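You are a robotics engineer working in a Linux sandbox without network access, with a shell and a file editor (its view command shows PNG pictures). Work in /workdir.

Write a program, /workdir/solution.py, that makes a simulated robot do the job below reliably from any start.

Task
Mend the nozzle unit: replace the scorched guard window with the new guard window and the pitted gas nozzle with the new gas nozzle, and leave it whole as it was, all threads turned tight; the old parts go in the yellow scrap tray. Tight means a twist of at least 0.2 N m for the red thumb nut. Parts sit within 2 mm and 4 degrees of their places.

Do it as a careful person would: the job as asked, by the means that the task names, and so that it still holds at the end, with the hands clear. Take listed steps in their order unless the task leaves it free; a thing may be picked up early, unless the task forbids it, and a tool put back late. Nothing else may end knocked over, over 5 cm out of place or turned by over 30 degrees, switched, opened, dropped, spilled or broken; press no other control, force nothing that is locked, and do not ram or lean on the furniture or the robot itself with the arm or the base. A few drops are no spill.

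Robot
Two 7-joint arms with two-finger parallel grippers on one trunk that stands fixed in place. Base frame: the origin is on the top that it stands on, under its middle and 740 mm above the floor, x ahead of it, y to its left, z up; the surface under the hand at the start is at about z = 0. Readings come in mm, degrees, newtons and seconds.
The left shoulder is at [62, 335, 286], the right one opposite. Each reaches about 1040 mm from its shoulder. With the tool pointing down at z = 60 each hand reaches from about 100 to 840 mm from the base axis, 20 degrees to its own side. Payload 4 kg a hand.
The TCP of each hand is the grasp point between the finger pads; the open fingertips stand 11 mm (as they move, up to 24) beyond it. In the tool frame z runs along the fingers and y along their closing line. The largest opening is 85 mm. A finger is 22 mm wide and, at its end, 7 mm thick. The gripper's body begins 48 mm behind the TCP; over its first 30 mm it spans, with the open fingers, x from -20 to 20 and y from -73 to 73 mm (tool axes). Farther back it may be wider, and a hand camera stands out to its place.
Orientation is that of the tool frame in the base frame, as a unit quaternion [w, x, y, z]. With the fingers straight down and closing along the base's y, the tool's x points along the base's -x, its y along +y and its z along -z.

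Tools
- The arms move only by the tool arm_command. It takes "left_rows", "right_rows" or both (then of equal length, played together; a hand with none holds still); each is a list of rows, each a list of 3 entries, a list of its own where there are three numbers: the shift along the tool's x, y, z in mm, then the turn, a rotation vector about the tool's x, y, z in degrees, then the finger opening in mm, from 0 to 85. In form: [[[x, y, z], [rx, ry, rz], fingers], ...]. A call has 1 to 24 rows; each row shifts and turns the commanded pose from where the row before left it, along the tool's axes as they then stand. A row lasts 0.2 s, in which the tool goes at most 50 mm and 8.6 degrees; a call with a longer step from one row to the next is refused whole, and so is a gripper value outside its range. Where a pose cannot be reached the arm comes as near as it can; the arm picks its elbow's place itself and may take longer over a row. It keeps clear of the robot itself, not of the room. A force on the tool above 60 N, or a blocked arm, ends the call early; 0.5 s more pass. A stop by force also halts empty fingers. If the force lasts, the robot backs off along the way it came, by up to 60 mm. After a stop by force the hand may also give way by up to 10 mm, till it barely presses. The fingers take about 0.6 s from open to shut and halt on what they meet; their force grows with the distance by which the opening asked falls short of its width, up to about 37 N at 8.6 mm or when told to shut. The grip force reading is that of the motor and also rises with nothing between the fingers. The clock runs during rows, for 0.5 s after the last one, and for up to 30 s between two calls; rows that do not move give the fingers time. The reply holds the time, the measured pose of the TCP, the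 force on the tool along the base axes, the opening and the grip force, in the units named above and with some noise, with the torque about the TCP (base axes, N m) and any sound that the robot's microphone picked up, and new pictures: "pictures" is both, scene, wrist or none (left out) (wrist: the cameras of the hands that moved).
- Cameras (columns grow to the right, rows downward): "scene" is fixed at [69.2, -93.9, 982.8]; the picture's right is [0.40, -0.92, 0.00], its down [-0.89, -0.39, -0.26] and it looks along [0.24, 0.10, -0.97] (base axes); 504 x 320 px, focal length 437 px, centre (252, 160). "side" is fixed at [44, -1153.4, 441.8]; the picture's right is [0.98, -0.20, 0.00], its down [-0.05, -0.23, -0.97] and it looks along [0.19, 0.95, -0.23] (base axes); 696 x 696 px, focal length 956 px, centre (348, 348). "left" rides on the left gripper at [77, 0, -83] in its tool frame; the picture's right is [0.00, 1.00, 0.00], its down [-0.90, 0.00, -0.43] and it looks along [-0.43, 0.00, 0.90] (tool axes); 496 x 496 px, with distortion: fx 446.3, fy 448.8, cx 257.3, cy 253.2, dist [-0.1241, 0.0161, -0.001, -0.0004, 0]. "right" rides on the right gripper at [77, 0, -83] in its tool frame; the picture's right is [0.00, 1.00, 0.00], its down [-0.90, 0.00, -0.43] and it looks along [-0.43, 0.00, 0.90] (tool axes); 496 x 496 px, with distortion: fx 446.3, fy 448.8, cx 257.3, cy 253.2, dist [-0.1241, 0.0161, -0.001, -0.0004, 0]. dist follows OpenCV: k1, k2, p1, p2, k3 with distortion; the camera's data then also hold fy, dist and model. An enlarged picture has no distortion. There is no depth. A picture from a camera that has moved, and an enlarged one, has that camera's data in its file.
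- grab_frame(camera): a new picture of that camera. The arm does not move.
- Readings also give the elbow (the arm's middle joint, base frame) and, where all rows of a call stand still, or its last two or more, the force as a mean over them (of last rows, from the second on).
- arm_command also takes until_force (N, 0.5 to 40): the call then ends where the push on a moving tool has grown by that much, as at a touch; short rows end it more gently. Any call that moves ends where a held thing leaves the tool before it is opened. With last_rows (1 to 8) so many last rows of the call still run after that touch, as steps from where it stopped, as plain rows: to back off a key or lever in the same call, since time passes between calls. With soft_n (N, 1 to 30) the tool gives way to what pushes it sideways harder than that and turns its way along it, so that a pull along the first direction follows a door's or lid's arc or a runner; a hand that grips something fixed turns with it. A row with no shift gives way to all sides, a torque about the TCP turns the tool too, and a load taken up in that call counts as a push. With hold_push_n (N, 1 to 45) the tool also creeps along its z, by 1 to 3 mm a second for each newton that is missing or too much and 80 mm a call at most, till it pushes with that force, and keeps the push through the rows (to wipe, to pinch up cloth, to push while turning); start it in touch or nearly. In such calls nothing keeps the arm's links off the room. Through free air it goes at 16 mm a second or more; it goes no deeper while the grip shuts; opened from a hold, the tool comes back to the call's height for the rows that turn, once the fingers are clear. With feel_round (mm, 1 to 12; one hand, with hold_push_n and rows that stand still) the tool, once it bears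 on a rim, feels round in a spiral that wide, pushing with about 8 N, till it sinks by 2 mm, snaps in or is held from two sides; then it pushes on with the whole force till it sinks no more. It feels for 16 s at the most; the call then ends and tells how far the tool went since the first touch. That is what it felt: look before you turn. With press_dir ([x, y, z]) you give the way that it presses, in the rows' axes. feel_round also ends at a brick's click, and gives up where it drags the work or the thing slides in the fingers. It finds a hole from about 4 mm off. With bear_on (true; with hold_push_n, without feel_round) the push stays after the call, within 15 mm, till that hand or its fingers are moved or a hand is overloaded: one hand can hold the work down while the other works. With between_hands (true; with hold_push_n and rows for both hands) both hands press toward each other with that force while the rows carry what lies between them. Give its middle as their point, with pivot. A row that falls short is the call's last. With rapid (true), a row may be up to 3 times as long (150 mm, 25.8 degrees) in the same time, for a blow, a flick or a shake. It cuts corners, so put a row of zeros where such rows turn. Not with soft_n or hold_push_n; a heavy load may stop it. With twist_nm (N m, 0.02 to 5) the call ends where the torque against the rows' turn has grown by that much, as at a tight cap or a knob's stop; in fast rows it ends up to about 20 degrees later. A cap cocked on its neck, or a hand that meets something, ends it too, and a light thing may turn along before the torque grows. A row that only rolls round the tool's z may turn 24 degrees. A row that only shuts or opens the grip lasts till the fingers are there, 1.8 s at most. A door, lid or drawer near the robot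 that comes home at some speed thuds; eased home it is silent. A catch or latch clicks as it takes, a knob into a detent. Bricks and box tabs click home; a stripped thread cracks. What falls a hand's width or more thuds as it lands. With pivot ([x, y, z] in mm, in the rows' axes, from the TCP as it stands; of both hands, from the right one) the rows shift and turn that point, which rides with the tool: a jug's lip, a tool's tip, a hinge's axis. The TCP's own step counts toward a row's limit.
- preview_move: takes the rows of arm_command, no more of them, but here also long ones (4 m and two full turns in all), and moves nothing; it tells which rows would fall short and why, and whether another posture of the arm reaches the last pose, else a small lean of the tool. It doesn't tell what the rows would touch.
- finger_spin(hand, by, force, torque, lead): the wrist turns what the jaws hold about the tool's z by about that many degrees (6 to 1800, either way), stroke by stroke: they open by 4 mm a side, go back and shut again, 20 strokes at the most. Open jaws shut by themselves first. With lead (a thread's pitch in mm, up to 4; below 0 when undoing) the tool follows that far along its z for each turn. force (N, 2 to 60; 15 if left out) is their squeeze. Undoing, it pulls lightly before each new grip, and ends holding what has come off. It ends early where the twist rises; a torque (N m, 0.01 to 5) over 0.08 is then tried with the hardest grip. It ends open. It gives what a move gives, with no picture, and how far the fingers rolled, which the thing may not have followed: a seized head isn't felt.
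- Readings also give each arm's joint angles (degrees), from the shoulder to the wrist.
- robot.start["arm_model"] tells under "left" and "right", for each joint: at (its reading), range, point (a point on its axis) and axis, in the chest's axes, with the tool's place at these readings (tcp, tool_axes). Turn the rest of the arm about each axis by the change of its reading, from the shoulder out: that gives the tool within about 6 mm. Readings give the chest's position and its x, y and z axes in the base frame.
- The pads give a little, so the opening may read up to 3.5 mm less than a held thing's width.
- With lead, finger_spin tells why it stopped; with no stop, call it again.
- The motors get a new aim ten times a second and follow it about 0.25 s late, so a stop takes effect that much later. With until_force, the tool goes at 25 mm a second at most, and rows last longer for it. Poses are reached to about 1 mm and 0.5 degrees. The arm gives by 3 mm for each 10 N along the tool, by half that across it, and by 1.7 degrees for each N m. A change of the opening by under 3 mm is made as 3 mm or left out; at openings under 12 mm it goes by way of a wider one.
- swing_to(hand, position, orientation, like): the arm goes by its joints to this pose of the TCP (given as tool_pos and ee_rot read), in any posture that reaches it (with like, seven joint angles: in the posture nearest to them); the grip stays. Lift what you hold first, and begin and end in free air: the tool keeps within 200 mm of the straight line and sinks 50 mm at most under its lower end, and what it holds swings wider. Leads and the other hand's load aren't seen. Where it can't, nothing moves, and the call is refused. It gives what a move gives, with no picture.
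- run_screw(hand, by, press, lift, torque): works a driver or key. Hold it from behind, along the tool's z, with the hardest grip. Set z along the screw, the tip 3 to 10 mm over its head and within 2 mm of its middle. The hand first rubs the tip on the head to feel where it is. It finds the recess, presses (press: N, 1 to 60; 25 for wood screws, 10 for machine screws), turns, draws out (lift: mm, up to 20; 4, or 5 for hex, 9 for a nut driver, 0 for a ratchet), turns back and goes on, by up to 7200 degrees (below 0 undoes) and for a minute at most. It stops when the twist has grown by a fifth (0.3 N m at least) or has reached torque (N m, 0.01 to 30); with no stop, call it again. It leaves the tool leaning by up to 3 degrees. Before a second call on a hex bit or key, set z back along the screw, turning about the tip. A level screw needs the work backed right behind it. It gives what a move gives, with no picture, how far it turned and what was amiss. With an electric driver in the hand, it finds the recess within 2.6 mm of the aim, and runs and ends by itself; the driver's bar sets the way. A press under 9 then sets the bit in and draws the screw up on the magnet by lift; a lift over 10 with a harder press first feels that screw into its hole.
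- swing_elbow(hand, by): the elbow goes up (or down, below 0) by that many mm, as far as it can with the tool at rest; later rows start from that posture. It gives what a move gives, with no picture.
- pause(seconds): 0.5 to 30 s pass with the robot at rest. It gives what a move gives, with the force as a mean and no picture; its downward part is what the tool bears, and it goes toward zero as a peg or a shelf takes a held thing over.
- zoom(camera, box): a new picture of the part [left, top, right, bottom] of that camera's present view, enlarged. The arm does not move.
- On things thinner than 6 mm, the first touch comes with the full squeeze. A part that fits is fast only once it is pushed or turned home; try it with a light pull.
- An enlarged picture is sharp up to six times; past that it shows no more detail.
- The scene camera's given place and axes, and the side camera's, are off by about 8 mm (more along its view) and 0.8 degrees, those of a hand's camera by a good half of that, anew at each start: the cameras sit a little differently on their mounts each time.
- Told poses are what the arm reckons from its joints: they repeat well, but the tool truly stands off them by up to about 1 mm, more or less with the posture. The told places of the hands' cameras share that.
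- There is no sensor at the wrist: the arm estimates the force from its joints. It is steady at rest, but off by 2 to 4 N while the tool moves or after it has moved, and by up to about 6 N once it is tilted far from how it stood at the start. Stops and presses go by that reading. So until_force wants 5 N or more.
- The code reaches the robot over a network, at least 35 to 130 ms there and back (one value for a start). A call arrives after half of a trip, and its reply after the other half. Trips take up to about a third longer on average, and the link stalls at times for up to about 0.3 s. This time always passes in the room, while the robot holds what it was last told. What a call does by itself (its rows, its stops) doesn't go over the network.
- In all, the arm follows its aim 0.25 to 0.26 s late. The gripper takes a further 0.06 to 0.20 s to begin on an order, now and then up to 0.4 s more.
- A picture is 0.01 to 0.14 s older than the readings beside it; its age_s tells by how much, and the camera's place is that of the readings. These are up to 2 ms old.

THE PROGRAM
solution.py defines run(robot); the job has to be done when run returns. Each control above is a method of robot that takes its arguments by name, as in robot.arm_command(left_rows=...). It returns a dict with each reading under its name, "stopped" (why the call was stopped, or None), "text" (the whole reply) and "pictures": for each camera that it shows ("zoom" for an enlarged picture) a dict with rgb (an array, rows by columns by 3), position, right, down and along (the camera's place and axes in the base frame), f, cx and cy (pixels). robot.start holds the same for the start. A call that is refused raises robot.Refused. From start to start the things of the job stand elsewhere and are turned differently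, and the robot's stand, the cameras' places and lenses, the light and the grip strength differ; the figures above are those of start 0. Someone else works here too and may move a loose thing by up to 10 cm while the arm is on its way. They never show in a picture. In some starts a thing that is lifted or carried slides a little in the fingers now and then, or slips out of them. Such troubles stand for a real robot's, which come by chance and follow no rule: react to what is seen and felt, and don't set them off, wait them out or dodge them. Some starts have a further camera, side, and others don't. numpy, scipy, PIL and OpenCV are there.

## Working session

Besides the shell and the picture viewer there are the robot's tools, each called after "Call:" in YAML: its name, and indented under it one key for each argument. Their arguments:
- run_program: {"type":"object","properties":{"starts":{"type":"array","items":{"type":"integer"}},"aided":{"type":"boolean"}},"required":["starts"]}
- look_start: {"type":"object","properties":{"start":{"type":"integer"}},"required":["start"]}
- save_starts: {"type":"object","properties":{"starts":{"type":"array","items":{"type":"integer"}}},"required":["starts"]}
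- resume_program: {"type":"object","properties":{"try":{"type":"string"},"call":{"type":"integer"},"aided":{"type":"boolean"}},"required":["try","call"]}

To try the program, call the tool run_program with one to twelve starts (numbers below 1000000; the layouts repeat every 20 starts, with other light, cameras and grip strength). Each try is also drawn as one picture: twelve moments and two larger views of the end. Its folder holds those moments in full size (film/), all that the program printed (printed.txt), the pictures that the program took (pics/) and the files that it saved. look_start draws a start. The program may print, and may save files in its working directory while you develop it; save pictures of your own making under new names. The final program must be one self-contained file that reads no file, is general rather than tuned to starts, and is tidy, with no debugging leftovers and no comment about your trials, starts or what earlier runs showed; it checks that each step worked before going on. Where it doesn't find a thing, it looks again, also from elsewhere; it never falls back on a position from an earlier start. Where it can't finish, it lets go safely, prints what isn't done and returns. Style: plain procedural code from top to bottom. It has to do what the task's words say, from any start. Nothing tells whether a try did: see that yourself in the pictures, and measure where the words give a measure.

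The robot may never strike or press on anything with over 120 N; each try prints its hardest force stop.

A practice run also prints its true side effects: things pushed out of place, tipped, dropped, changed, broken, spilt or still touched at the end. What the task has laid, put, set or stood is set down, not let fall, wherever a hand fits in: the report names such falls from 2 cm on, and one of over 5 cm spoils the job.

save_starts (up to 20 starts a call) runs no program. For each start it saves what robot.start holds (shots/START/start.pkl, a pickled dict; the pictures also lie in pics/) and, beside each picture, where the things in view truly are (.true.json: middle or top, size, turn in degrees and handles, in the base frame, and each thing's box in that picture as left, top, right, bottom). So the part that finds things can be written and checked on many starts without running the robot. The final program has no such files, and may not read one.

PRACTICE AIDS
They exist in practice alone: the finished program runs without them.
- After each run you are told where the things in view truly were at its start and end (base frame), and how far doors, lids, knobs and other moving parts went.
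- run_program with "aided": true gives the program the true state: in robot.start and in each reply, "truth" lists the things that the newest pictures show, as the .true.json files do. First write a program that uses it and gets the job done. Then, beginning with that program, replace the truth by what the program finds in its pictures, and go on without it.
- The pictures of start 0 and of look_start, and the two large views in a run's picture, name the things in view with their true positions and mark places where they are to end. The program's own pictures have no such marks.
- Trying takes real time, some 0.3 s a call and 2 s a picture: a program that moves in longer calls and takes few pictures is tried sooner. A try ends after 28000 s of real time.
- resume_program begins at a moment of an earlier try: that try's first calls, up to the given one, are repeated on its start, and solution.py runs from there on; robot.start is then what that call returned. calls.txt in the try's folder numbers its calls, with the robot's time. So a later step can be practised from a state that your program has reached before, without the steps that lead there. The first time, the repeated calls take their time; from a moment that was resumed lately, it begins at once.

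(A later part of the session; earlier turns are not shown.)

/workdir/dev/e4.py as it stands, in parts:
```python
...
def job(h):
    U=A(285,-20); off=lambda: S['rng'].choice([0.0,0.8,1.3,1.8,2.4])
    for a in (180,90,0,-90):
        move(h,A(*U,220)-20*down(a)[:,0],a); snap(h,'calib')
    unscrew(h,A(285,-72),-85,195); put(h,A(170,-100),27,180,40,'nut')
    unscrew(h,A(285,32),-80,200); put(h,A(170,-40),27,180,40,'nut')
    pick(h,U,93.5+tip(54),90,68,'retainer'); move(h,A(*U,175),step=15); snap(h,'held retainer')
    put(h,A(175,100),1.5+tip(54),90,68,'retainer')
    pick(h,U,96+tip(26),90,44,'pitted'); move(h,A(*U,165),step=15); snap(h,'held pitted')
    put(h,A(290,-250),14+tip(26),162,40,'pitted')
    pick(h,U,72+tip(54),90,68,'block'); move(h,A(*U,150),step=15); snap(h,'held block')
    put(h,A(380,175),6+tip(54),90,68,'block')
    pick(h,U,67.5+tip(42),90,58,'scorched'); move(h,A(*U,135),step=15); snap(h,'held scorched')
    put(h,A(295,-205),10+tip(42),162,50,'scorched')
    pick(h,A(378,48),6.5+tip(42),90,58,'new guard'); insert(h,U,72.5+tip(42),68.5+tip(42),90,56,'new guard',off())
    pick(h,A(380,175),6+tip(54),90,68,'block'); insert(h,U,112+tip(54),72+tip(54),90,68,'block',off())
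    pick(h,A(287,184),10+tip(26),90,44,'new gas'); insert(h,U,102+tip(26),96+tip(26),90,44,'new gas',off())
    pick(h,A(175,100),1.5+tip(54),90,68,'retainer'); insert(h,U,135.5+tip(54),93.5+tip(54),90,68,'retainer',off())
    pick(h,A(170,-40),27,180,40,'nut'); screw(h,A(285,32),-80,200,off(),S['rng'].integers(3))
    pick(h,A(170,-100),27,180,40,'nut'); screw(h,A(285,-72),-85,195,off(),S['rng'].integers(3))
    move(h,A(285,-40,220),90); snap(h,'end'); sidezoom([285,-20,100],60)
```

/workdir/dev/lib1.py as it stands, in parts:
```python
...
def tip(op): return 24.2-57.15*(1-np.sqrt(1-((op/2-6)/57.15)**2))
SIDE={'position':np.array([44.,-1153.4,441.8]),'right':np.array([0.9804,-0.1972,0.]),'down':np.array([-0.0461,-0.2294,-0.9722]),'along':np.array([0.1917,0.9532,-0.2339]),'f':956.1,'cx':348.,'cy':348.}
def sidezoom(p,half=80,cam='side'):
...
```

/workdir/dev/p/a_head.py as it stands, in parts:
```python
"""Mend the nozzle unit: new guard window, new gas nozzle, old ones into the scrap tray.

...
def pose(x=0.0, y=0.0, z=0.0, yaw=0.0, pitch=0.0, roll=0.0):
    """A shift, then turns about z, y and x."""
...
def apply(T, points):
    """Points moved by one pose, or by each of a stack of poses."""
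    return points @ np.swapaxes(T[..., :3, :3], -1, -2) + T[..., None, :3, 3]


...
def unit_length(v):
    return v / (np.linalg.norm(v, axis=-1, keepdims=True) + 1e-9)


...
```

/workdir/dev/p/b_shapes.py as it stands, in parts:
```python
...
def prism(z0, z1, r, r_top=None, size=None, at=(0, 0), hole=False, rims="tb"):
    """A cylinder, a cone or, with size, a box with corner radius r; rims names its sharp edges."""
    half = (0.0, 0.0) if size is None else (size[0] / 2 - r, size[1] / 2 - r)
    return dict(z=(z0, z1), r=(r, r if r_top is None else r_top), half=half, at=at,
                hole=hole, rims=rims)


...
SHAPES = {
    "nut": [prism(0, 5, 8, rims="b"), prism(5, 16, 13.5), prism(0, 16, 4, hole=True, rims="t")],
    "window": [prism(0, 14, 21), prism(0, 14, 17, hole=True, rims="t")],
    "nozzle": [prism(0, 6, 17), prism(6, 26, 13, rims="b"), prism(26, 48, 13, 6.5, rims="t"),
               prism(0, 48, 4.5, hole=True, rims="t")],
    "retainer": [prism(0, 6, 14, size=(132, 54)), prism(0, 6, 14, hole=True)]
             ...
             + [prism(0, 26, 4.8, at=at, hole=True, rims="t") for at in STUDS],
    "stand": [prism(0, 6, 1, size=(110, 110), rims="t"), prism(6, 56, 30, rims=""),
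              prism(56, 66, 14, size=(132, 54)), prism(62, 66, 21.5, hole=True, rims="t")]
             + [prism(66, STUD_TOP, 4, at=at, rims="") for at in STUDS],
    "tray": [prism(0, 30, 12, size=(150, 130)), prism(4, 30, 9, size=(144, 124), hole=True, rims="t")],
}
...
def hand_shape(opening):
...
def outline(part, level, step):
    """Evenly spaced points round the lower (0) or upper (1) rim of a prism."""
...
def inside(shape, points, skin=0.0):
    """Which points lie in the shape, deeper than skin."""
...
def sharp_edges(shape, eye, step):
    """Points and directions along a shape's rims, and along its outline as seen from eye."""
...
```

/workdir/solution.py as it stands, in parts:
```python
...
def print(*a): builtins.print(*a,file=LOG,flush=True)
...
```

View /workdir/dev/a.png

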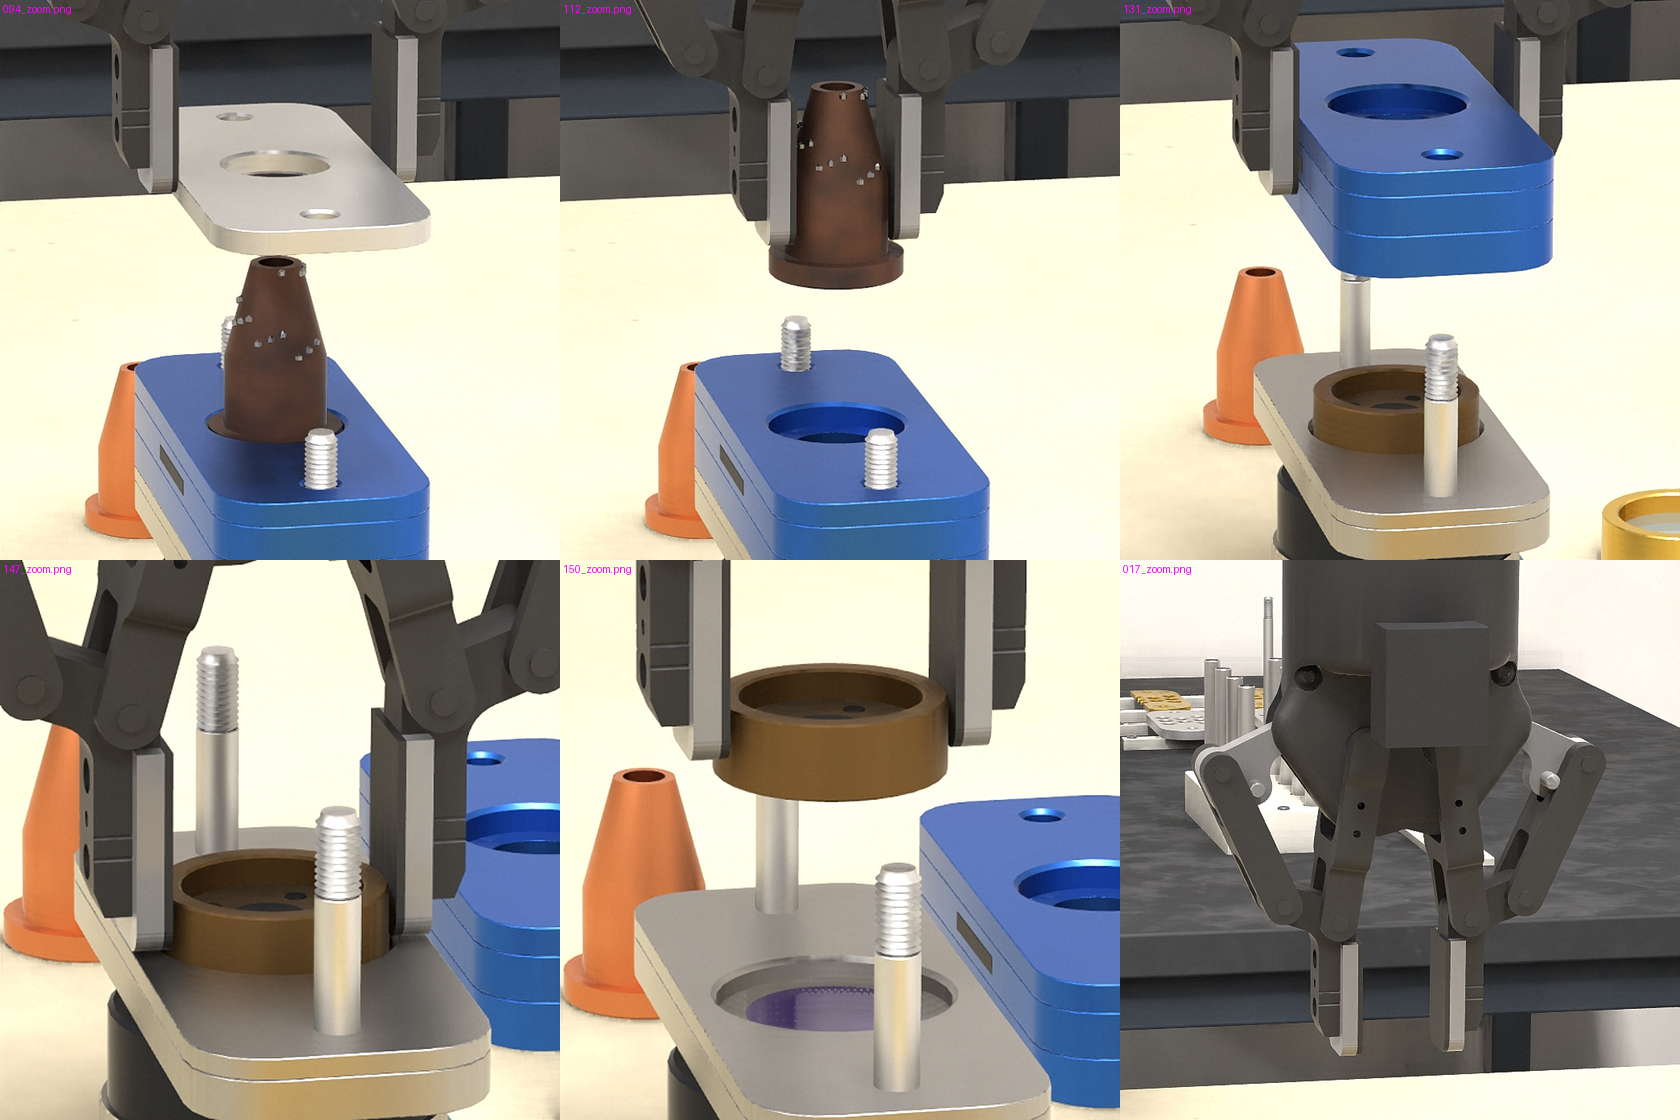

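```bash
cd /workdir && cat > dev/p/c_vision.py <<'E'
# ---------------------------------------------------------------- pictures

def make_shot(picture, correction):
    """A picture with its camera's pose and the maps that the fits need."""
    T = np.eye(4)
    T[:3, :3] = Rotation.from_matrix(np.c_[picture["right"], picture["down"], picture["along"]]).as_matrix()
    T[:3, 3] = picture["position"]
    rgb = picture["rgb"].astype(np.float32)
    soft = cv2.GaussianBlur(np.log(rgb + 30), (0, 0), 0.8)
    gx, gy = (cv2.Sobel(soft, -1, dx, 1 - dx) / 8 for dx in (1, 0))
    energy = (gx * gx + gy * gy).sum(axis=2)
    faint = float(np.clip(3 * np.sqrt(np.median(energy)), 0.02, 0.04))
    grain = np.dstack([(gx * gx - gy * gy).sum(axis=2), 2 * (gx * gy).sum(axis=2)])
    return dict(T=T @ correction, f=np.array([picture["f"], picture.get("fy", picture["f"])]),
                c=np.array([picture["cx"], picture["cy"]]), dist=picture.get("dist", np.zeros(5)),
                size=np.array(rgb.shape[1::-1]), rgb=cv2.GaussianBlur(rgb, (0, 0), 0.8), soft=soft, faint=faint,
                grain=cv2.GaussianBlur(grain / (energy[..., None] + 4 * faint ** 2), (0, 0), 1.0))


def project(shot, points):
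    q = (points - shot["T"][:3, 3]) @ shot["T"][:3, :3]
    x, y = (np.clip(q[..., k] / np.maximum(q[..., 2], 1e-3), -1.2, 1.2) for k in (0, 1))
    k1, k2, p1, p2, k3 = shot["dist"]
    r2 = x * x + y * y
    gain = 1 + r2 * (k1 + r2 * (k2 + r2 * k3))
    return shot["c"] + shot["f"] * np.stack([x * gain + 2 * p1 * x * y + p2 * (r2 + 2 * x * x),
                                             y * gain + 2 * p2 * x * y + p1 * (r2 + 2 * y * y)], axis=-1)


def in_picture(shot, uv):
    return np.all((uv > 4) & (uv < shot["size"] - 5), axis=-1)


def pixels(image, uv):
    index = np.rint(uv).astype(int)
    return image[np.clip(index[..., 1], 0, image.shape[0] - 1), np.clip(index[..., 0], 0, image.shape[1] - 1)]


def in_sight(shot, points, bodies):
    """Which points the camera sees past the bodies, a list of (shape, pose)."""
    seen = in_picture(shot, project(shot, points))
    rays = shot["T"][:3, 3] - points[seen]
    steps = np.r_[0.7, 1.5, np.arange(3.0, 60, 2.5), np.arange(60.0, 280, 5)]
    steps = np.minimum(steps, np.linalg.norm(rays, axis=1)[:, None] - 40)
    samples = points[seen, None] + unit_length(rays)[:, None] * steps[..., None]
    hidden = np.zeros(len(rays), bool)
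    for shape, T in bodies:
        hidden |= inside(shape, apply(inv(T), samples), skin=0.1).any(axis=1)
    seen[seen] = ~hidden
    return seen


def visible_edges(shot, bodies, others):
    """Base-frame points on the bodies' edges that are in sight, their normals in the picture,
    and the share of the edges facing the camera that these make up."""
    eye = shot["T"][:3, 3]
    points, directions = [], []
    for shape, T in bodies:
        step = np.clip(np.linalg.norm(eye - T[:3, 3]) / 70, 1.5, 5)
        p, d = sharp_edges(shape, apply(inv(T), eye[None])[0], step)
        points.append(apply(T, p))
        directions.append(d @ T[:3, :3].T)
    points, directions = np.vstack(points), np.vstack(directions)
    seen = in_sight(shot, points, bodies + others)
    points, directions = points[seen], directions[seen]
    along = unit_length(project(shot, points + 0.2 * directions) - project(shot, points))
    return points, along[:, ::-1] * [1, -1]


def edge_scores(shot, points, normals, moves):
    """How well the edge points lie on like-running picture edges after each of the moves."""
    doubled = np.c_[normals[:, 0] ** 2 - normals[:, 1] ** 2, 2 * normals[:, 0] * normals[:, 1]]
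    grain = pixels(shot["grain"], project(shot, apply(moves, points)))
    return (grain * doubled).sum(axis=-1).mean(axis=-1)


def edge_offsets(shot, uv, normals, reach):
    """Pixels along each normal to the nearest clear edge, and that edge's weight."""
    s = np.arange(-reach - 1.0, reach + 1.01, 0.5)
    grid = (uv[:, None] + normals[:, None] * s[:, None]).astype(np.float32)
    profile = cv2.remap(shot["soft"], grid, None, cv2.INTER_LINEAR, borderMode=cv2.BORDER_REPLICATE)
    slope = np.linalg.norm(profile[:, 2:] - profile[:, :-2], axis=2)
    before, here, after, s = slope[:, :-2], slope[:, 1:-1], slope[:, 2:], s[2:-2]
    merit = np.sqrt(here) * ((here >= before) & (here > after)) * np.exp(-(s / reach) ** 2)
    best = np.arange(len(uv)), merit.argmax(axis=1)
    shift = 0.25 * (after - before)[best] / np.maximum((2 * here - before - after)[best], 1e-6)
    weight = np.clip(here[best] / shot["faint"] - 0.5, 0, 1) * (merit[best] > 0)
    return s[best[1]] + np.clip(shift, -0.25, 0.25), weight


def fit_edges(shot, bodies, others, frame, spans, play):
    """The rigid move that lays the bodies' edges on the picture's, and the share of them that fit.

    Moves are x, y, z, yaw, pitch, roll in frame. They are tried on a grid within
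    spans first, then refined; play is how far each is likely to be off."""
    points, normals = visible_edges(shot, bodies, others)
    if len(points) < 25:
        return np.eye(4), 0.0
    back = inv(frame)
    uv = project(shot, points)
    nudges = np.array([frame @ pose(*row) @ back for row in 0.01 * np.eye(6)])
    shifts = (project(shot, apply(nudges, points)) - uv) / 0.01
    steps = 2.5 / (np.sqrt(((shifts * normals).sum(axis=2) ** 2).mean(axis=1) * 2) + 1e-6)
    axes = [np.linspace(-span, span, 2 * int(np.ceil(span / step)) + 1) for span, step in zip(spans, steps)]
    grid = np.stack(np.meshgrid(*axes), axis=-1).reshape(-1, 6)
    moves = np.tile(np.eye(4), (len(grid), 1, 1))
    moves[:, :3, :3] = Rotation.from_euler("ZYX", grid[:, 3:], degrees=True).as_matrix()
    moves[:, :3, 3] = grid[:, :3]
    few = slice(None, None, 1 + len(points) // 200)
    scores = np.concatenate([edge_scores(shot, points[few], normals[few], frame @ moves[k:k + 2000] @ back)
                             for k in range(0, len(moves), 2000)])
    x = grid[np.argmax(scores - 0.02 * ((grid / (np.array(spans) + 1e-6)) ** 2).sum(axis=1))]
    stiffness = 9.0 / np.maximum(play, 1e-3) ** 2
    for reach in (4, 3, 2.5, 2.5):
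        move = frame @ pose(*x) @ back
        if reach != 2.5:
            points, normals = visible_edges(shot, [(shape, move @ T) for shape, T in bodies], others)
            if len(points) < 25:
                return np.eye(4), 0.0
            points = apply(inv(move), points)
        uv = project(shot, apply(move, points))
        offset, weight = edge_offsets(shot, uv, normals, reach)
        nudges = np.array([frame @ pose(*(x + row)) @ back for row in 0.01 * np.eye(6)])
        J = ((project(shot, apply(nudges, points)) - uv) * normals).sum(axis=2).T / 0.01
        change = np.zeros(6)
        for _ in range(5):
            w = weight / (1 + ((offset - J @ change) / (0.3 * reach)) ** 2) ** 2
            change = np.linalg.solve(J.T * w @ J + np.diag(stiffness), J.T * w @ offset - stiffness * x)
        x = x + change
    return frame @ pose(*x) @ back, float(np.mean(weight * (np.abs(offset - J @ change) < 1.5)))


E
cat > dev/view.py <<'E'
import sys,pickle,glob,time,numpy as np,cv2
from PIL import Image,ImageDraw
np.set_printoptions(precision=2,suppress=True,linewidth=200)
for f in ('a_head','b_shapes','c_vision'): exec(open(f'/workdir/dev/p/{f}.py').read())
def kind(n):
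    for k in ('window','retainer','block','nut','tray'):
        if k in n: return k
    return 'nozzle' if 'gas' in n else None
HEIGHT=dict(window=14,retainer=6,block=26,nut=16,tray=30,nozzle=48)
def tbodies(l):
    B={}
    for t in l['truth']:
        k=kind(t['name'])
        if k and 'centre' in t:
            n=t['name'] if t['name'] not in B else t['name']+'2'
            c=t['centre']; B[n]=(SHAPES[k],pose(c[0],c[1],c[2]-HEIGHT[k]/2,t['yaw']))
    return B
def tool(l):
    h=l['hand']; q=l['r'][h+'_ee_rot']; T=np.eye(4); T[:3,:3]=Rotation.from_quat([*q[1:],q[0]]).as_matrix(); T[:3,3]=l['r'][h+'_tool_pos']; return T
def handb(l): return (hand_shape(l['r'][l['hand']+'_opening']),tool(l))
def draw(shot,pts,s=2,col=(0,255,0),im=None):
    if im is None: im=cv2.resize(np.clip(shot['rgb'],0,255).astype(np.uint8),None,fx=s,fy=s,interpolation=cv2.INTER_CUBIC)
    for u,v in project(shot,pts): cv2.circle(im,(int(round((u+.5)*s-.5)),int(round((v+.5)*s-.5))),1,col,-1)
    return im
def save(ims,cols,out='/workdir/dev/a.png'):
    ims=list(ims)
    while len(ims)%cols: ims.append(ims[0]*0)
    Image.fromarray(np.vstack([np.hstack(ims[i:i+cols]) for i in range(0,len(ims),cols)])).save(out)
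U=pose(285,-20,0,-90)
def whole(U): return [(SHAPES['stand'],U),(SHAPES['block'],U@pose(z=66)),(SHAPES['nozzle'],U@pose(z=86)),(SHAPES['retainer'],U@pose(z=92))]+[(SHAPES['nut'],U@pose(x,y,98)) for x,y in STUDS]
def calibrate(shots,U,hands):
    M=[]
    for s,hb in zip(shots,hands):
        m,q=fit_edges(s,whole(U),[hb],U@pose(z=98),(9,9,0,0,0,0),(8,8,5,2,1,1))
        m2,q=fit_edges(s,whole(m@U),[hb],m@U@pose(z=98),(0,0,0,0,0,0),(8,8,5,2,1,1))
        P,n=visible_edges(s,whole(m2@m@U),[hb]); M.append((apply(inv(m2@m@U),P),project(s,P),q))
    def res(x):
        return np.concatenate([(project(dict(s,T=s['T']@pose(*x[:6])),apply(U@pose(x[6],x[7],0,x[8]),P))-uv).ravel()/np.sqrt(len(P)) for s,(P,uv,q) in zip(shots,M)]+[x[:6]/[20,20,20,2,2,2]])
    r=least_squares(res,np.zeros(9))
    return pose(*r.x[:6]),U@pose(r.x[6],r.x[7],0,r.x[8]),r.x,np.sqrt(2*r.cost/len(shots)),[m[2] for m in M]
RUNS=sorted(glob.glob('/workdir/runs/00[56]_start*/log.pkl'))
E
cat > dev/t1.py <<'E'
exec(open('/workdir/dev/view.py').read())
for f in RUNS:
    L=pickle.load(open(f,'rb')); t=time.time()
    C=[l for l in L if l['tag']=='calib']; shots=[make_shot(l['pic'],np.eye(4)) for l in C]
    X,U2,x,rms,q=calibrate(shots,U,[handb(l) for l in C])
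    print(f[14:27],x,round(rms,2),np.array(q),round(time.time()-t,1),shots[0]['faint'])
    if 'start100' in f:
        ims=[]
        for i in (0,1,17,23):
            l=L[i]; s=make_shot(l['pic'],X); B=list(tbodies(l).values())+[(SHAPES['stand'],U)]
            B=[(sh,U2@inv(U)@T) for sh,T in B]
            hb=handb(l)
            im=draw(s,visible_edges(s,B,[hb])[0],s=2)
            hs=[dict(p,rims='tb') for p in hb[0][:6]]
            ims.append(draw(s,visible_edges(s,[(hs,hb[1])],[])[0],col=(255,0,255),im=im))
        save(ims,2)
E
python3 dev/t1.py
```

```text
005_start0/lo [-1.33 -6.36 -9.27 -0.21  0.19 -0.34  1.14  0.09  0.53] 1.73 [0.79 0.72 0.77 0.61] 1.0 0.026423955336213112
005_start20/l [-2.32 -3.91 -8.4   0.13  0.54 -0.26 -1.26  0.94  0.56] 1.2 [0.77 0.6  0.74 0.83] 1.0 0.0316961407661438
005_start40/l [-6.85  3.22 -5.11  0.01 -0.18 -0.2  -0.91  0.08  0.04] 0.44 [0.84 0.82 0.74 0.8 ] 1.0 0.02663579210639
006_start100/ [-0.02 -2.23  5.66 -0.14  0.1   0.24 -0.24 -0.19 -0.37] 0.83 [0.73 0.77 0.72 0.8 ] 1.1 0.03489766642451286
006_start120/ [-5.95 -3.49 -7.54  0.03  0.13 -0.15  0.75  0.62  0.21] 2.13 [0.46 0.63 0.74 0.76] 1.5 0.03999999910593033
006_start140/ [ 2.7   5.18  5.43  0.13  0.3  -0.27  0.9   0.33 -0.51] 0.39 [0.81 0.78 0.79 0.77] 1.1 0.02848071977496147
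006_start160/ [ 3.46  5.46  1.83  0.2   0.53  0.15 -0.29  0.88  0.37] 0.53 [0.71 0.76 0.75 0.77] 1.2 0.039183273911476135
006_start180/ [ 1.23  0.03 -8.56  0.07  0.01 -0.6  -0.71 -0.95 -0.02] 1.0 [0.7  0.8  0.74 0.8 ] 1.0 0.03999999910593033
006_start200/ [ 2.08  1.76 -0.8   0.06  0.4  -0.   -0.55 -0.98  0.19] 0.45 [0.75 0.8  0.76 0.8 ] 1.1 0.025609977543354034
006_start220/ [ 1.86  0.61  2.21  0.13  0.3   0.01 -0.21  1.2   0.06] 0.38 [0.76 0.79 0.73 0.78] 1.0 0.02445599064230919
006_start240/ [ 3.11 -1.71 -3.27 -0.02  0.02  0.26  0.72 -0.79  0.29] 0.42 [0.79 0.82 0.75 0.81] 1.1 0.02476993203163147
006_start260/ [ 1.3  -1.53  2.17  0.05 -0.   -0.1   0.35 -0.58  0.13] 0.38 [0.78 0.79 0.74 0.83] 1.1 0.029516838490962982
006_start280/ [ 1.29  1.43 -4.59 -0.1  -0.1  -0.12  0.65 -0.82 -0.19] 0.43 [0.79 0.79 0.75 0.82] 1.0 0.03282400220632553
006_start60/l [-1.34 -2.09 -6.29  0.15  0.25  0.41  0.13 -0.66  0.45] 0.55 [0.78 0.81 0.75 0.82] 1.1 0.022829167544841766
006_start80/l [-2.37  4.    0.16 -0.05 -0.08 -0.28  0.79 -0.11  0.54] 0.61 [0.78 0.81 0.74 0.81] 1.0 0.02393854409456253
```

View /workdir/dev/a.png

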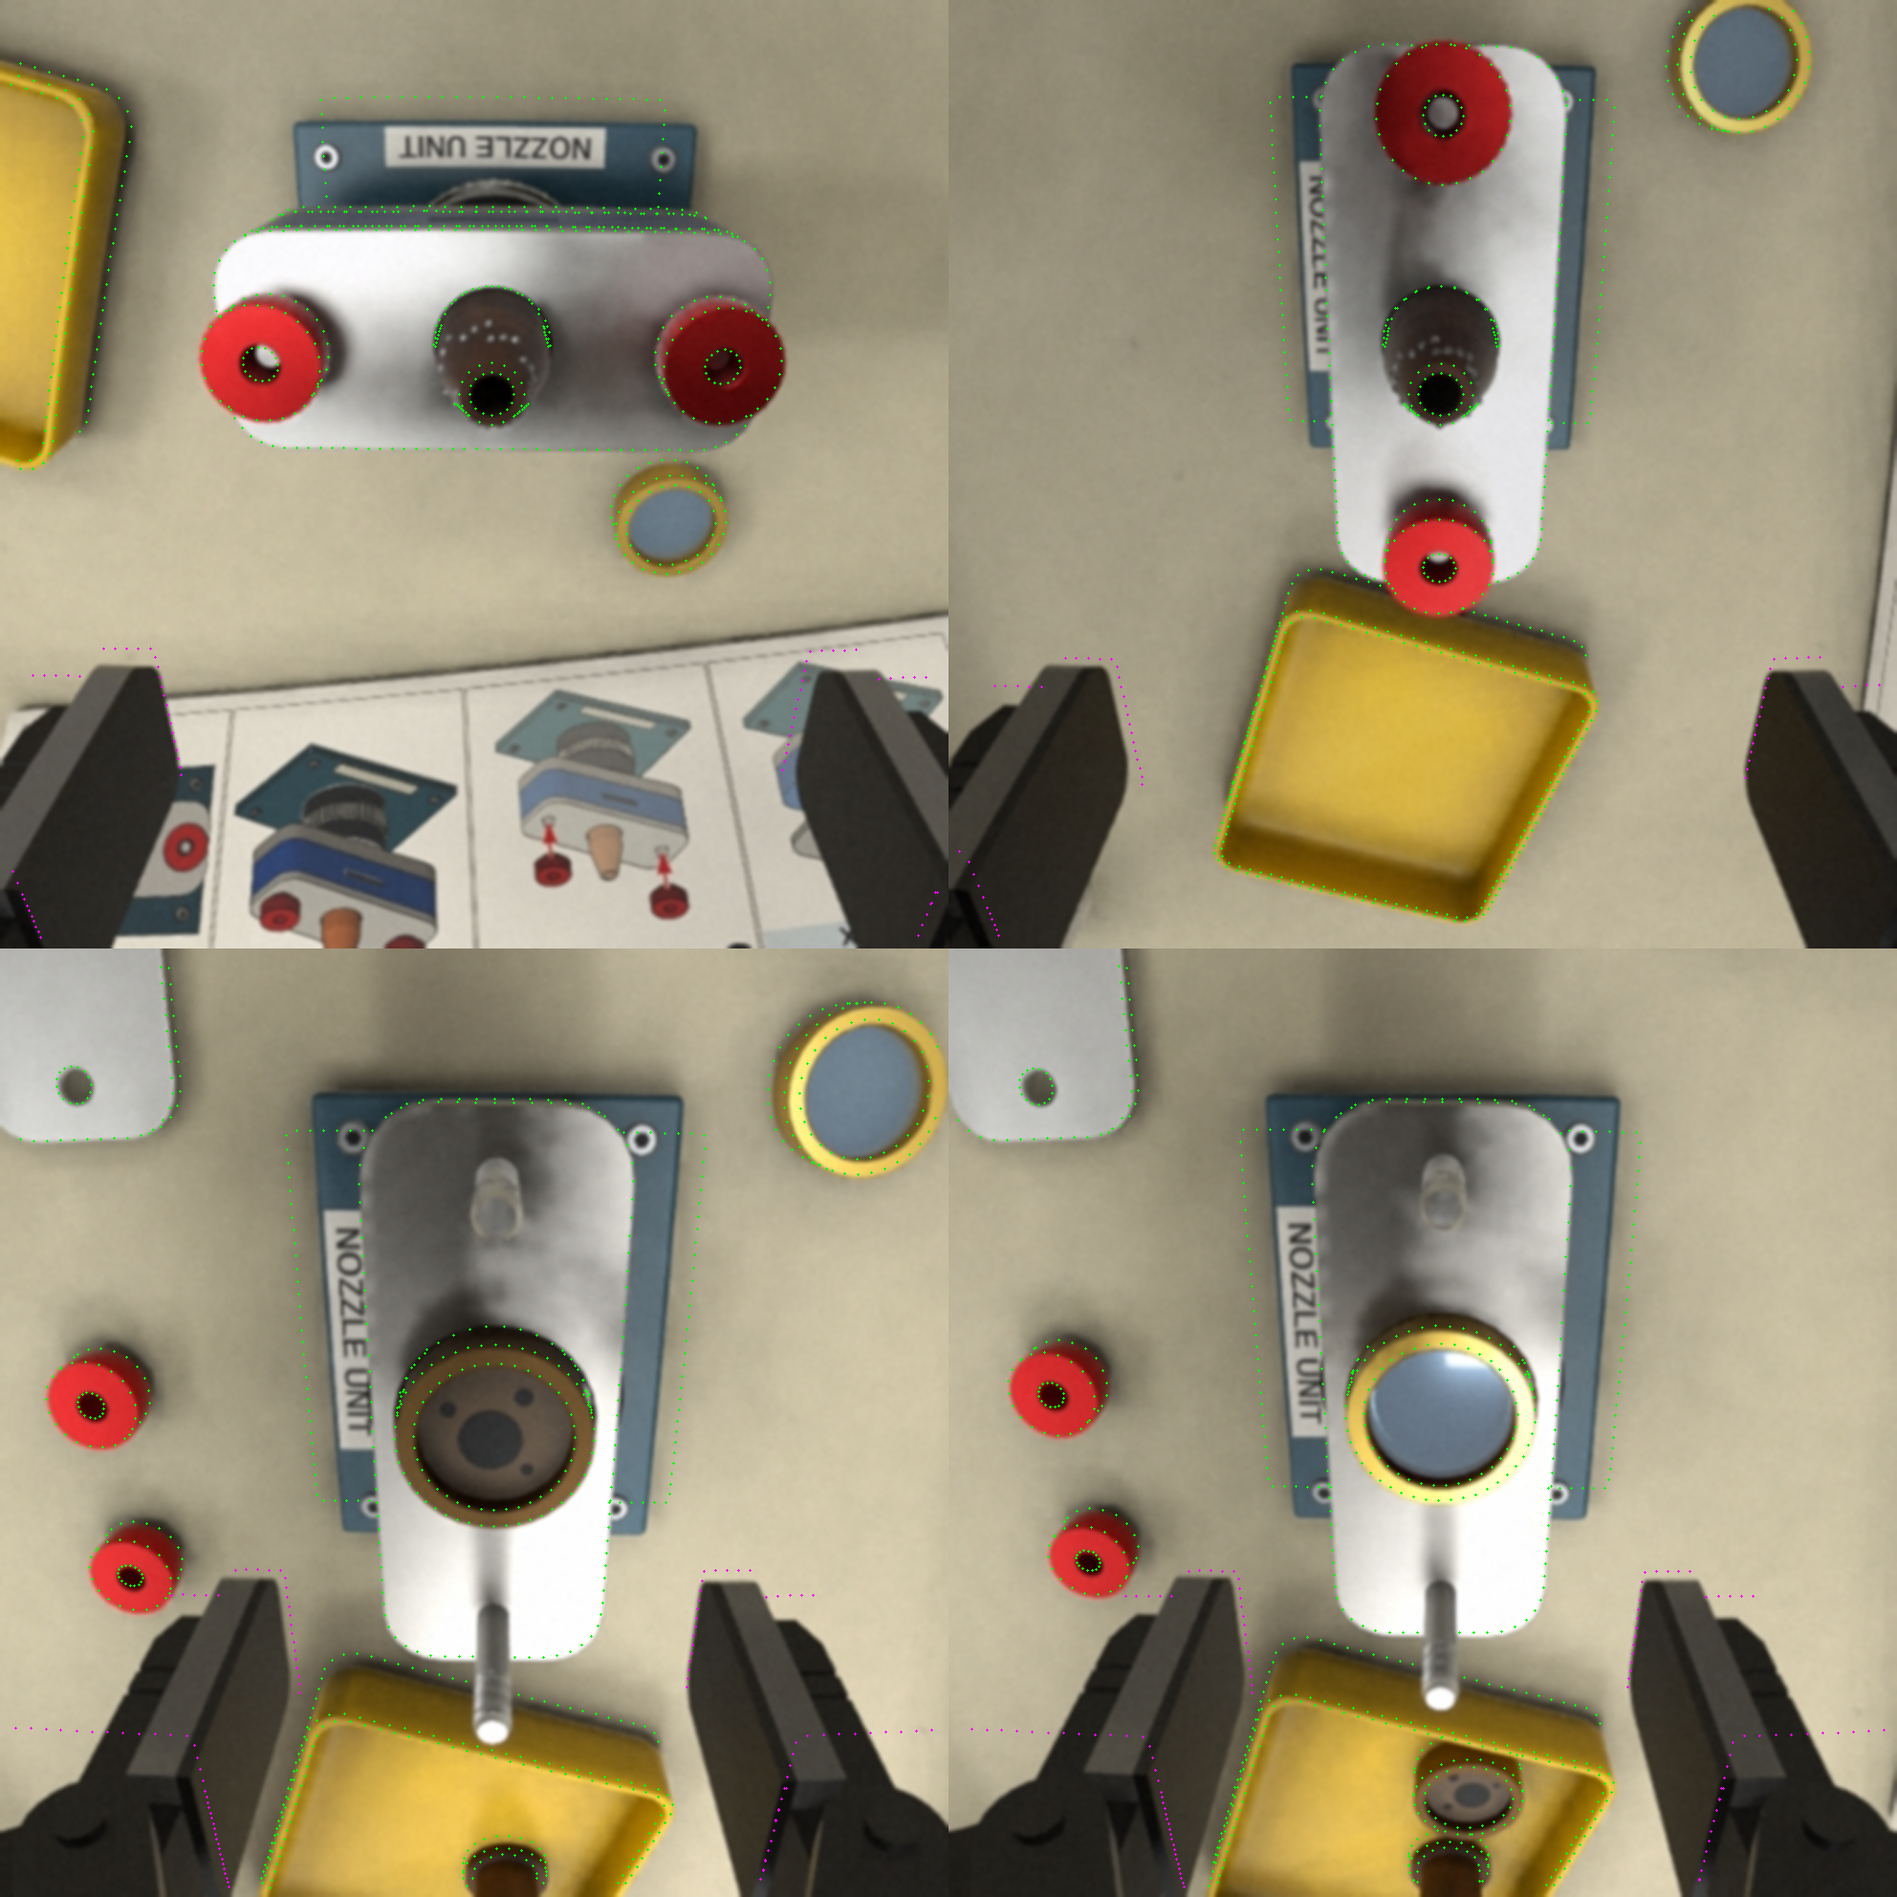

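```bash
cd /workdir && python3 - <<'E'
import re
s=open('dev/p/b_shapes.py').read()
s=s.replace('prism(0, 6, 1, size=(110, 110), rims="t")','prism(0, 6, 1, size=(130, 96), rims="t")').replace('prism(56, 66, 14, size=(132, 54))','prism(54, 66, 14, size=(132, 54))').replace('prism(0, 30, 12, size=(150, 130))','prism(0, 30, 9, 12, size=(144, 124))')
open('dev/p/b_shapes.py','w').write(s)
s=open('dev/view.py').read()
s=s.replace("(9,9,0,0,0,0),(8,8,5,2,1,1))","(11,11,10,0,0,0),(8,8,8,2,1,1))")
s=s.replace("def handb(l)","""def camT(p):
    T=np.eye(4); T[:3,:3]=Rotation.from_matrix(np.c_[p['right'],p['down'],p['along']]).as_matrix(); T[:3,3]=p['position']; return T
tool0=tool
MOUNT=pose(77,0,-83)@pose(pitch=-25.5)@pose(yaw=90)
def tool(l): return camT(l['pic'])@inv(MOUNT)
def handb(l)""")
open('dev/view.py','w').write(s)
E
cat > dev/t2.py <<'E'
exec(open('/workdir/dev/view.py').read())
for i in range(0,20,3):
    s=pickle.load(open(f'/workdir/shots/{i}/start.pkl','rb'))
    for h in ('left','right'):
        M=inv(tool0(dict(hand=h,r=s)))@camT(s['pictures'][h]); D=inv(MOUNT)@M
        print(i,h,M[:3,3],Rotation.from_matrix(D[:3,:3]).as_rotvec(degrees=True),end=' | ')
    print()
CAL={}
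for f in RUNS:
    L=pickle.load(open(f,'rb')); t=time.time()
    C=[l for l in L if l['tag']=='calib']; shots=[make_shot(l['pic'],np.eye(4)) for l in C]
    X,U2,x,rms,q=calibrate(shots,U,[handb(l) for l in C]); CAL[f]=X,U2
    print(f[14:27],x,round(rms,2),np.array(q),round(time.time()-t,1))
pickle.dump(CAL,open('/workdir/dev/cal.pkl','wb'))
E
python3 dev/t2.py
cat > dev/t3.py <<'E'
exec(open('/workdir/dev/view.py').read())
CAL=pickle.load(open('/workdir/dev/cal.pkl','rb'))
import collections,copy
ACC=collections.defaultdict(list)
for f in RUNS[3:]:
    L=pickle.load(open(f,'rb')); X,U2=CAL[f]
    for l in L:
        s=make_shot(l['pic'],X); B=tbodies(l); B['stand']=(SHAPES['stand'],U); hb=handb(l)
        B={n:(sh,U2@inv(U)@T) for n,(sh,T) in B.items()}
        for n,(sh,T) in B.items():
            k=kind(n) or 'stand'
            if np.linalg.norm(T[:3,3]-s['T'][:3,3])>(350 if k in('tray','stand') else 230) or 'pitted' in n: continue
            O=[b for m,b in B.items() if m!=n]+[hb]
            if k=='stand' and 'scorched' not in l['tag'] and 'new guard' not in l['tag'] and 'calib' not in l['tag']: continue
            m,q=fit_edges(s,[(sh,T)],O,T,(1.5,1.5,0,0,0,0) if k!='stand' else (0,)*6,(1,1,.15,1 if k in('block','retainer','tray','stand') else 0,.1,.1) if k!='stand' else (.3,.3,.1,.2,0,0))
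            if q<0.35: continue
            T=m@T
            for j,part in enumerate(sh):
                for lv in (0,1):
                    if 'bt'[lv] not in part['rims']: continue
                    P=outline(part,lv,2.5); D=unit_length(np.roll(P,-1,0)-np.roll(P,1,0)); N=np.c_[D[:,1],-D[:,0],0*D[:,0]]
                    W=apply(T,P); v=in_sight(s,W,[(sh,T)]+O)
                    if v.sum()<4: continue
                    W,D,N,P=W[v],D[v]@T[:3,:3].T,N[v],P[v]; uv=project(s,W); n2=unit_length(project(s,W+.2*D)-uv)[:,::-1]*[1,-1]
                    off,w=edge_offsets(s,uv,n2,4)
                    jr=((project(s,W+.1*N@T[:3,:3].T)-uv)*n2).sum(1)/.1; jz=((project(s,W+[0,0,.1])-uv)*n2).sum(1)/.1
                    ACC[k,j,lv].append(np.c_[off,w,jr,jz,np.abs(N[:,:2])])
for (k,j,lv),a in sorted(ACC.items()):
    a=np.vstack(a); off,w0,jr,jz,nx,ny=a.T; part=SHAPES[k][j]
    J=np.c_[jr,jz] if not any(part['half']) else np.c_[jr*nx,jr*ny,jr*(1-nx-ny),jz]
    x=np.zeros(J.shape[1])
    for it in range(15):
        w=w0/(1+((off-J@x)/(2 if it<5 else 1))**2)**2; x=np.linalg.solve(J.T*w@J+np.eye(len(x)),J.T*w@off)
    print(k,j,'bt'[lv],'r',part['r'][lv],'z',part['z'][lv],'half',part['half'],'->',x,'n',len(a),'support',round(np.mean(w0*(np.abs(off-J@x)<1.5)),2))
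E
python3 dev/t3.py
```

```text
0 left [ 76.73  -0.45 -83.65] [-0.02 -0.05 -0.06] | 0 right [ 77.3  -0.5 -83.2] [-0.   -0.03 -0.08] | 
3 left [ 76.43  -0.27 -83.55] [ 0.03 -0.02  0.1 ] | 3 right [ 73.5  -0.9 -77.3] [-0.03 -0.1   0.08] | 
6 left [ 76.6   0.1 -83.4] [ 0.11  0.07 -0.04] | 6 right [ 76.5    0.87 -83.3 ] [ 0.04  0.01 -0.03] | 
9 left [ 77.2    0.17 -83.3 ] [0.1  0.07 0.06] | 9 right [ 77.    0.6 -83.3] [0.15 0.12 0.05] | 
12 left [ 76.8  -0.2 -83.3] [0.06 0.02 0.06] | 12 right [ 76.4  -0.8 -81.5] [0.04 0.04 0.09] | 
15 left [ 76.6   -0.15 -83.3 ] [-0.02  0.02  0.03] | 15 right [ 76.7   -0.26 -83.4 ] [-0.02 -0.02  0.03] | 
18 left [ 76.83  -0.35 -84.05] [ 0.05 -0.08  0.04] | 18 right [ 77.5   -0.83 -83.34] [ 0.01  0.03 -0.04] | 
005_start0/lo [ -0.55  -5.33 -11.62  -0.09  -0.08  -0.04   1.09  -0.01   0.19] 0.49 [0.84 0.96 0.84 0.95] 1.3
005_start20/l [-2.52 -4.58 -9.58  0.29  0.54 -0.42 -0.97  1.08  0.39] 0.41 [0.84 0.93 0.8  0.93] 1.2
005_start40/l [-6.5   3.24 -4.98 -0.04 -0.27 -0.19 -0.88  0.08  0.07] 0.38 [0.9  0.94 0.8  0.95] 1.2
006_start100/ [ 0.64 -2.01  6.39 -0.16 -0.12  0.35 -0.38 -0.19 -0.47] 0.53 [0.83 0.95 0.79 0.92] 1.3
006_start120/ [ -5.8   -1.75 -11.07   0.11   0.06   0.09   0.96   0.4    0.16] 0.42 [0.84 0.93 0.8  0.92] 1.2
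006_start140/ [ 2.4   5.27  5.5   0.13  0.39 -0.23  0.91  0.37 -0.45] 0.55 [0.87 0.93 0.84 0.94] 1.2
006_start160/ [ 3.03  5.42  1.89  0.26  0.63  0.14 -0.29  0.91  0.34] 0.46 [0.85 0.89 0.79 0.9 ] 1.3
006_start180/ [ 0.44 -0.19 -9.14  0.14  0.24 -0.7  -0.55 -0.98  0.02] 0.53 [0.86 0.95 0.81 0.93] 1.3
006_start200/ [ 1.9   1.9  -0.58  0.08  0.45  0.05 -0.51 -0.97  0.2 ] 0.43 [0.82 0.95 0.81 0.93] 1.2
006_start220/ [ 2.    0.43  2.3   0.11  0.26 -0.04 -0.21  1.2   0.06] 0.33 [0.83 0.92 0.8  0.91] 1.2
006_start240/ [ 3.64 -1.61 -3.1  -0.1  -0.11  0.29  0.72 -0.79  0.32] 0.4 [0.86 0.94 0.81 0.95] 1.2
006_start260/ [ 1.64 -1.66  2.35 -0.01 -0.09 -0.13  0.36 -0.59  0.16] 0.32 [0.85 0.95 0.79 0.94] 1.2
006_start280/ [ 2.1   1.26 -4.42 -0.2  -0.3  -0.16  0.65 -0.83 -0.15] 0.37 [0.87 0.95 0.81 0.94] 1.2
006_start60/l [-1.29 -2.44 -6.22  0.14  0.24  0.33  0.11 -0.66  0.45] 0.51 [0.84 0.95 0.81 0.93] 1.2
006_start80/l [-2.09  3.93  0.31 -0.11 -0.14 -0.29  0.79 -0.11  0.6 ] 0.61 [0.84 0.95 0.82 0.96] 1.2
block 0 b r 14 z 0 half (52.0, 13.0) -> [0.14 0.02 0.09 0.35] n 5413 support 0.75
block 0 t r 14 z 26 half (52.0, 13.0) -> [ 0.03 -0.01  0.13  0.08] n 20436 support 0.97
block 1 t r 17.6 z 26 half (0.0, 0.0) -> [0.27 0.74] n 5751 support 0.82
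block 2 t r 10 z 20 half (0.0, 0.0) -> [0.8  0.11] n 2654 support 0.91
block 3 t r 4.8 z 26 half (0.0, 0.0) -> [-0.32  2.28] n 2015 support 0.69
block 4 t r 4.8 z 26 half (0.0, 0.0) -> [0.11 0.34] n 1482 support 0.86
nozzle 0 b r 17 z 0 half (0.0, 0.0) -> [-0.13  0.37] n 1317 support 0.9
nozzle 0 t r 17 z 6 half (0.0, 0.0) -> [0.15 0.18] n 2241 support 0.95
nozzle 1 b r 13 z 6 half (0.0, 0.0) -> [-0.06 -0.36] n 1666 support 0.89
nozzle 2 t r 6.5 z 48 half (0.0, 0.0) -> [0.08 0.23] n 1729 support 0.95
nozzle 3 t r 4.5 z 48 half (0.0, 0.0) -> [-0.26  0.31] n 1729 support 0.97
nut 1 b r 13.5 z 5 half (0.0, 0.0) -> [-0.03 -0.03] n 3047 support 0.8
nut 1 t r 13.5 z 16 half (0.0, 0.0) -> [0.09 0.01] n 7300 support 0.9
nut 2 t r 4 z 16 half (0.0, 0.0) -> [ 0.32 -0.23] n 3551 support 0.78
retainer 0 b r 14 z 0 half (52.0, 13.0) -> [-0.16 -0.71 -0.38 -2.48] n 5209 support 0.89
retainer 0 t r 14 z 6 half (52.0, 13.0) -> [ 0.05 -0.05  0.21  0.03] n 21852 support 0.93
retainer 1 b r 14 z 0 half (0.0, 0.0) -> [ 0.2  -0.18] n 1734 support 0.78
retainer 1 t r 14 z 6 half (0.0, 0.0) -> [0.14 0.08] n 4563 support 0.95
retainer 2 t r 4.8 z 6 half (0.0, 0.0) -> [-0.28  0.87] n 1498 support 0.75
retainer 3 t r 4.8 z 6 half (0.0, 0.0) -> [-0.09  0.2 ] n 1314 support 0.92
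stand 0 t r 1 z 6 half (64.0, 47.0) -> [0.01 0.04 1.07 0.37] n 14326 support 0.81
stand 2 b r 14 z 54 half (52.0, 13.0) -> [0.22 0.15 1.06 0.65] n 2146 support 0.87
stand 2 t r 14 z 66 half (52.0, 13.0) -> [ 0.03 -0.07  0.42  0.34] n 8298 support 0.82
stand 3 t r 21.5 z 66 half (0.0, 0.0) -> [0.33 0.75] n 2164 support 0.73
tray 0 b r 9 z 0 half (63.0, 53.0) -> [0.2  0.34 0.03 0.72] n 2701 support 0.84
tray 0 t r 12 z 30 half (63.0, 53.0) -> [-0.11 -0.04  0.41 -0.18] n 6855 support 0.84
tray 1 t r 9 z 30 half (63.0, 53.0) -> [ 0.23  0.49  0.87 -0.12] n 6979 support 0.9
window 0 b r 21 z 0 half (0.0, 0.0) -> [0.03 0.26] n 1699 support 0.87
window 0 t r 21 z 14 half (0.0, 0.0) -> [-0.13  0.08] n 4442 support 0.92
window 1 t r 17 z 14 half (0.0, 0.0) -> [-0.12 -0.17] n 3602 support 0.96
```

```bash
cd /workdir && cat > dev/t2b.py <<'E'
exec(open('/workdir/dev/view.py').read())
for i in range(0,20):
    s=pickle.load(open(f'/workdir/shots/{i}/start.pkl','rb'))
    print(i,*[(inv(tool0(dict(hand=h,r=s)))@camT(s['pictures'][h]))[:3,3] for h in ('left','right')],[s['pictures'][h]['dist'][0] for h in ('left','right')])
for f in RUNS[3:8]:
    L=pickle.load(open(f,'rb'))
    M=np.array([(inv(tool0(l))@camT(l['pic']))[:3,3] for l in L]); print(f,M.mean(0),M.std(0),np.abs(M-M.mean(0)).max(0),L[0]['pic']['f'],L[0]['pic']['dist'])
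print(M[:12])
E
python3 dev/t2b.py
```

```text
0 [ 76.73  -0.45 -83.65] [ 77.3  -0.5 -83.2] [np.float64(-0.1241), np.float64(-0.1241)]
1 [ 76.8   0.4 -83.8] [ 76.23   0.43 -83.55] [np.float64(-0.1241), np.float64(-0.1241)]
2 [ 76.9   0.4 -83.5] [ 77.     0.95 -83.3 ] [np.float64(-0.1241), np.float64(-0.1241)]
3 [ 76.43  -0.27 -83.55] [ 73.5  -0.9 -77.3] [np.float64(-0.1241), np.float64(-0.1241)]
4 [ 77.03   0.3  -83.65] [ 77.03   0.7  -83.45] [np.float64(-0.1241), np.float64(-0.1241)]
5 [ 76.9   -0.23 -83.7 ] [ 77.9   -0.44 -83.4 ] [np.float64(-0.1241), np.float64(-0.1241)]
6 [ 76.6   0.1 -83.4] [ 76.5    0.87 -83.3 ] [np.float64(-0.1241), np.float64(-0.1241)]
7 [ 76.63   0.55 -83.75] [ 76.33   0.43 -83.45] [np.float64(-0.1241), np.float64(-0.1241)]
8 [ 77.1   -0.28 -83.4 ] [ 77.7  -0.4 -83.5] [np.float64(-0.1241), np.float64(-0.1241)]
9 [ 77.2    0.17 -83.3 ] [ 77.    0.6 -83.3] [np.float64(-0.1241), np.float64(-0.1241)]
10 [ 76.6   -0.35 -83.7 ] [ 76.43  -0.87 -83.45] [np.float64(-0.1241), np.float64(-0.1241)]
11 [ 76.7   0.3 -83.5] [ 76.4    0.55 -83.4 ] [np.float64(-0.1241), np.float64(-0.1241)]
12 [ 76.8  -0.2 -83.3] [ 76.4  -0.8 -81.5] [np.float64(-0.1241), np.float64(-0.1241)]
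13 [ 76.87  -0.57 -83.41] [ 77.2  -0.7 -83.3] [np.float64(-0.1241), np.float64(-0.1241)]
14 [ 76.3    0.29 -83.6 ] [ 76.5   -0.45 -83.3 ] [np.float64(-0.1241), np.float64(-0.1241)]
15 [ 76.6   -0.15 -83.3 ] [ 76.7   -0.26 -83.4 ] [np.float64(-0.1241), np.float64(-0.1241)]
16 [ 77.2   -0.01 -83.4 ] [ 77.7   0.  -83.3] [np.float64(-0.1241), np.float64(-0.1241)]
17 [ 77.1   0.4 -83.5] [ 76.7    0.85 -83.7 ] [np.float64(-0.1241), np.float64(-0.1241)]
18 [ 76.83  -0.35 -84.05] [ 77.5   -0.83 -83.34] [np.float64(-0.1241), np.float64(-0.1241)]
19 [ 77.1  -0.2 -83.6] [ 77.5   0.3 -83.7] [np.float64(-0.1241), np.float64(-0.1241)]
/workdir/runs/006_start100/log.pkl [ 77.53   0.04 -83.42] [0.44 0.64 0.24] [1.53 1.32 0.49] 446.3 [-0.12  0.02 -0.   -0.    0.  ]
/workdir/runs/006_start120/log.pkl [ 76.15   0.07 -83.4 ] [0.45 0.73 0.3 ] [1.57 1.48 0.73] 446.3 [-0.12  0.02 -0.   -0.    0.  ]
/workdir/runs/006_start140/log.pkl [ 76.22  -0.11 -83.33] [0.49 0.47 0.19] [1.31 1.16 0.49] 446.3 [-0.12  0.02 -0.   -0.    0.  ]
/workdir/runs/006_start160/log.pkl [ 76.59   0.47 -83.29] [0.31 0.52 0.25] [0.87 1.38 0.51] 446.3 [-0.12  0.02 -0.   -0.    0.  ]
/workdir/runs/006_start180/log.pkl [ 77.33  -0.19 -83.28] [0.3  0.53 0.21] [1.1  1.05 0.54] 446.3 [-0.12  0.02 -0.   -0.    0.  ]
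[[ 77.4    0.49 -83.3 ]
 [ 77.26  -0.22 -83.62]
 [ 76.23  -0.47 -83.05]
 [ 76.52   0.5  -83.19]
 [ 77.24   0.83 -83.37]
 [ 77.2    0.85 -83.16]
 [ 77.47   0.86 -83.11]
 [ 77.6    0.62 -83.2 ]
 [ 77.03  -0.48 -83.44]
 [ 77.44  -0.87 -83.33]
 [ 77.62  -0.5  -82.89]
 [ 77.2   -0.62 -83.3 ]]
```

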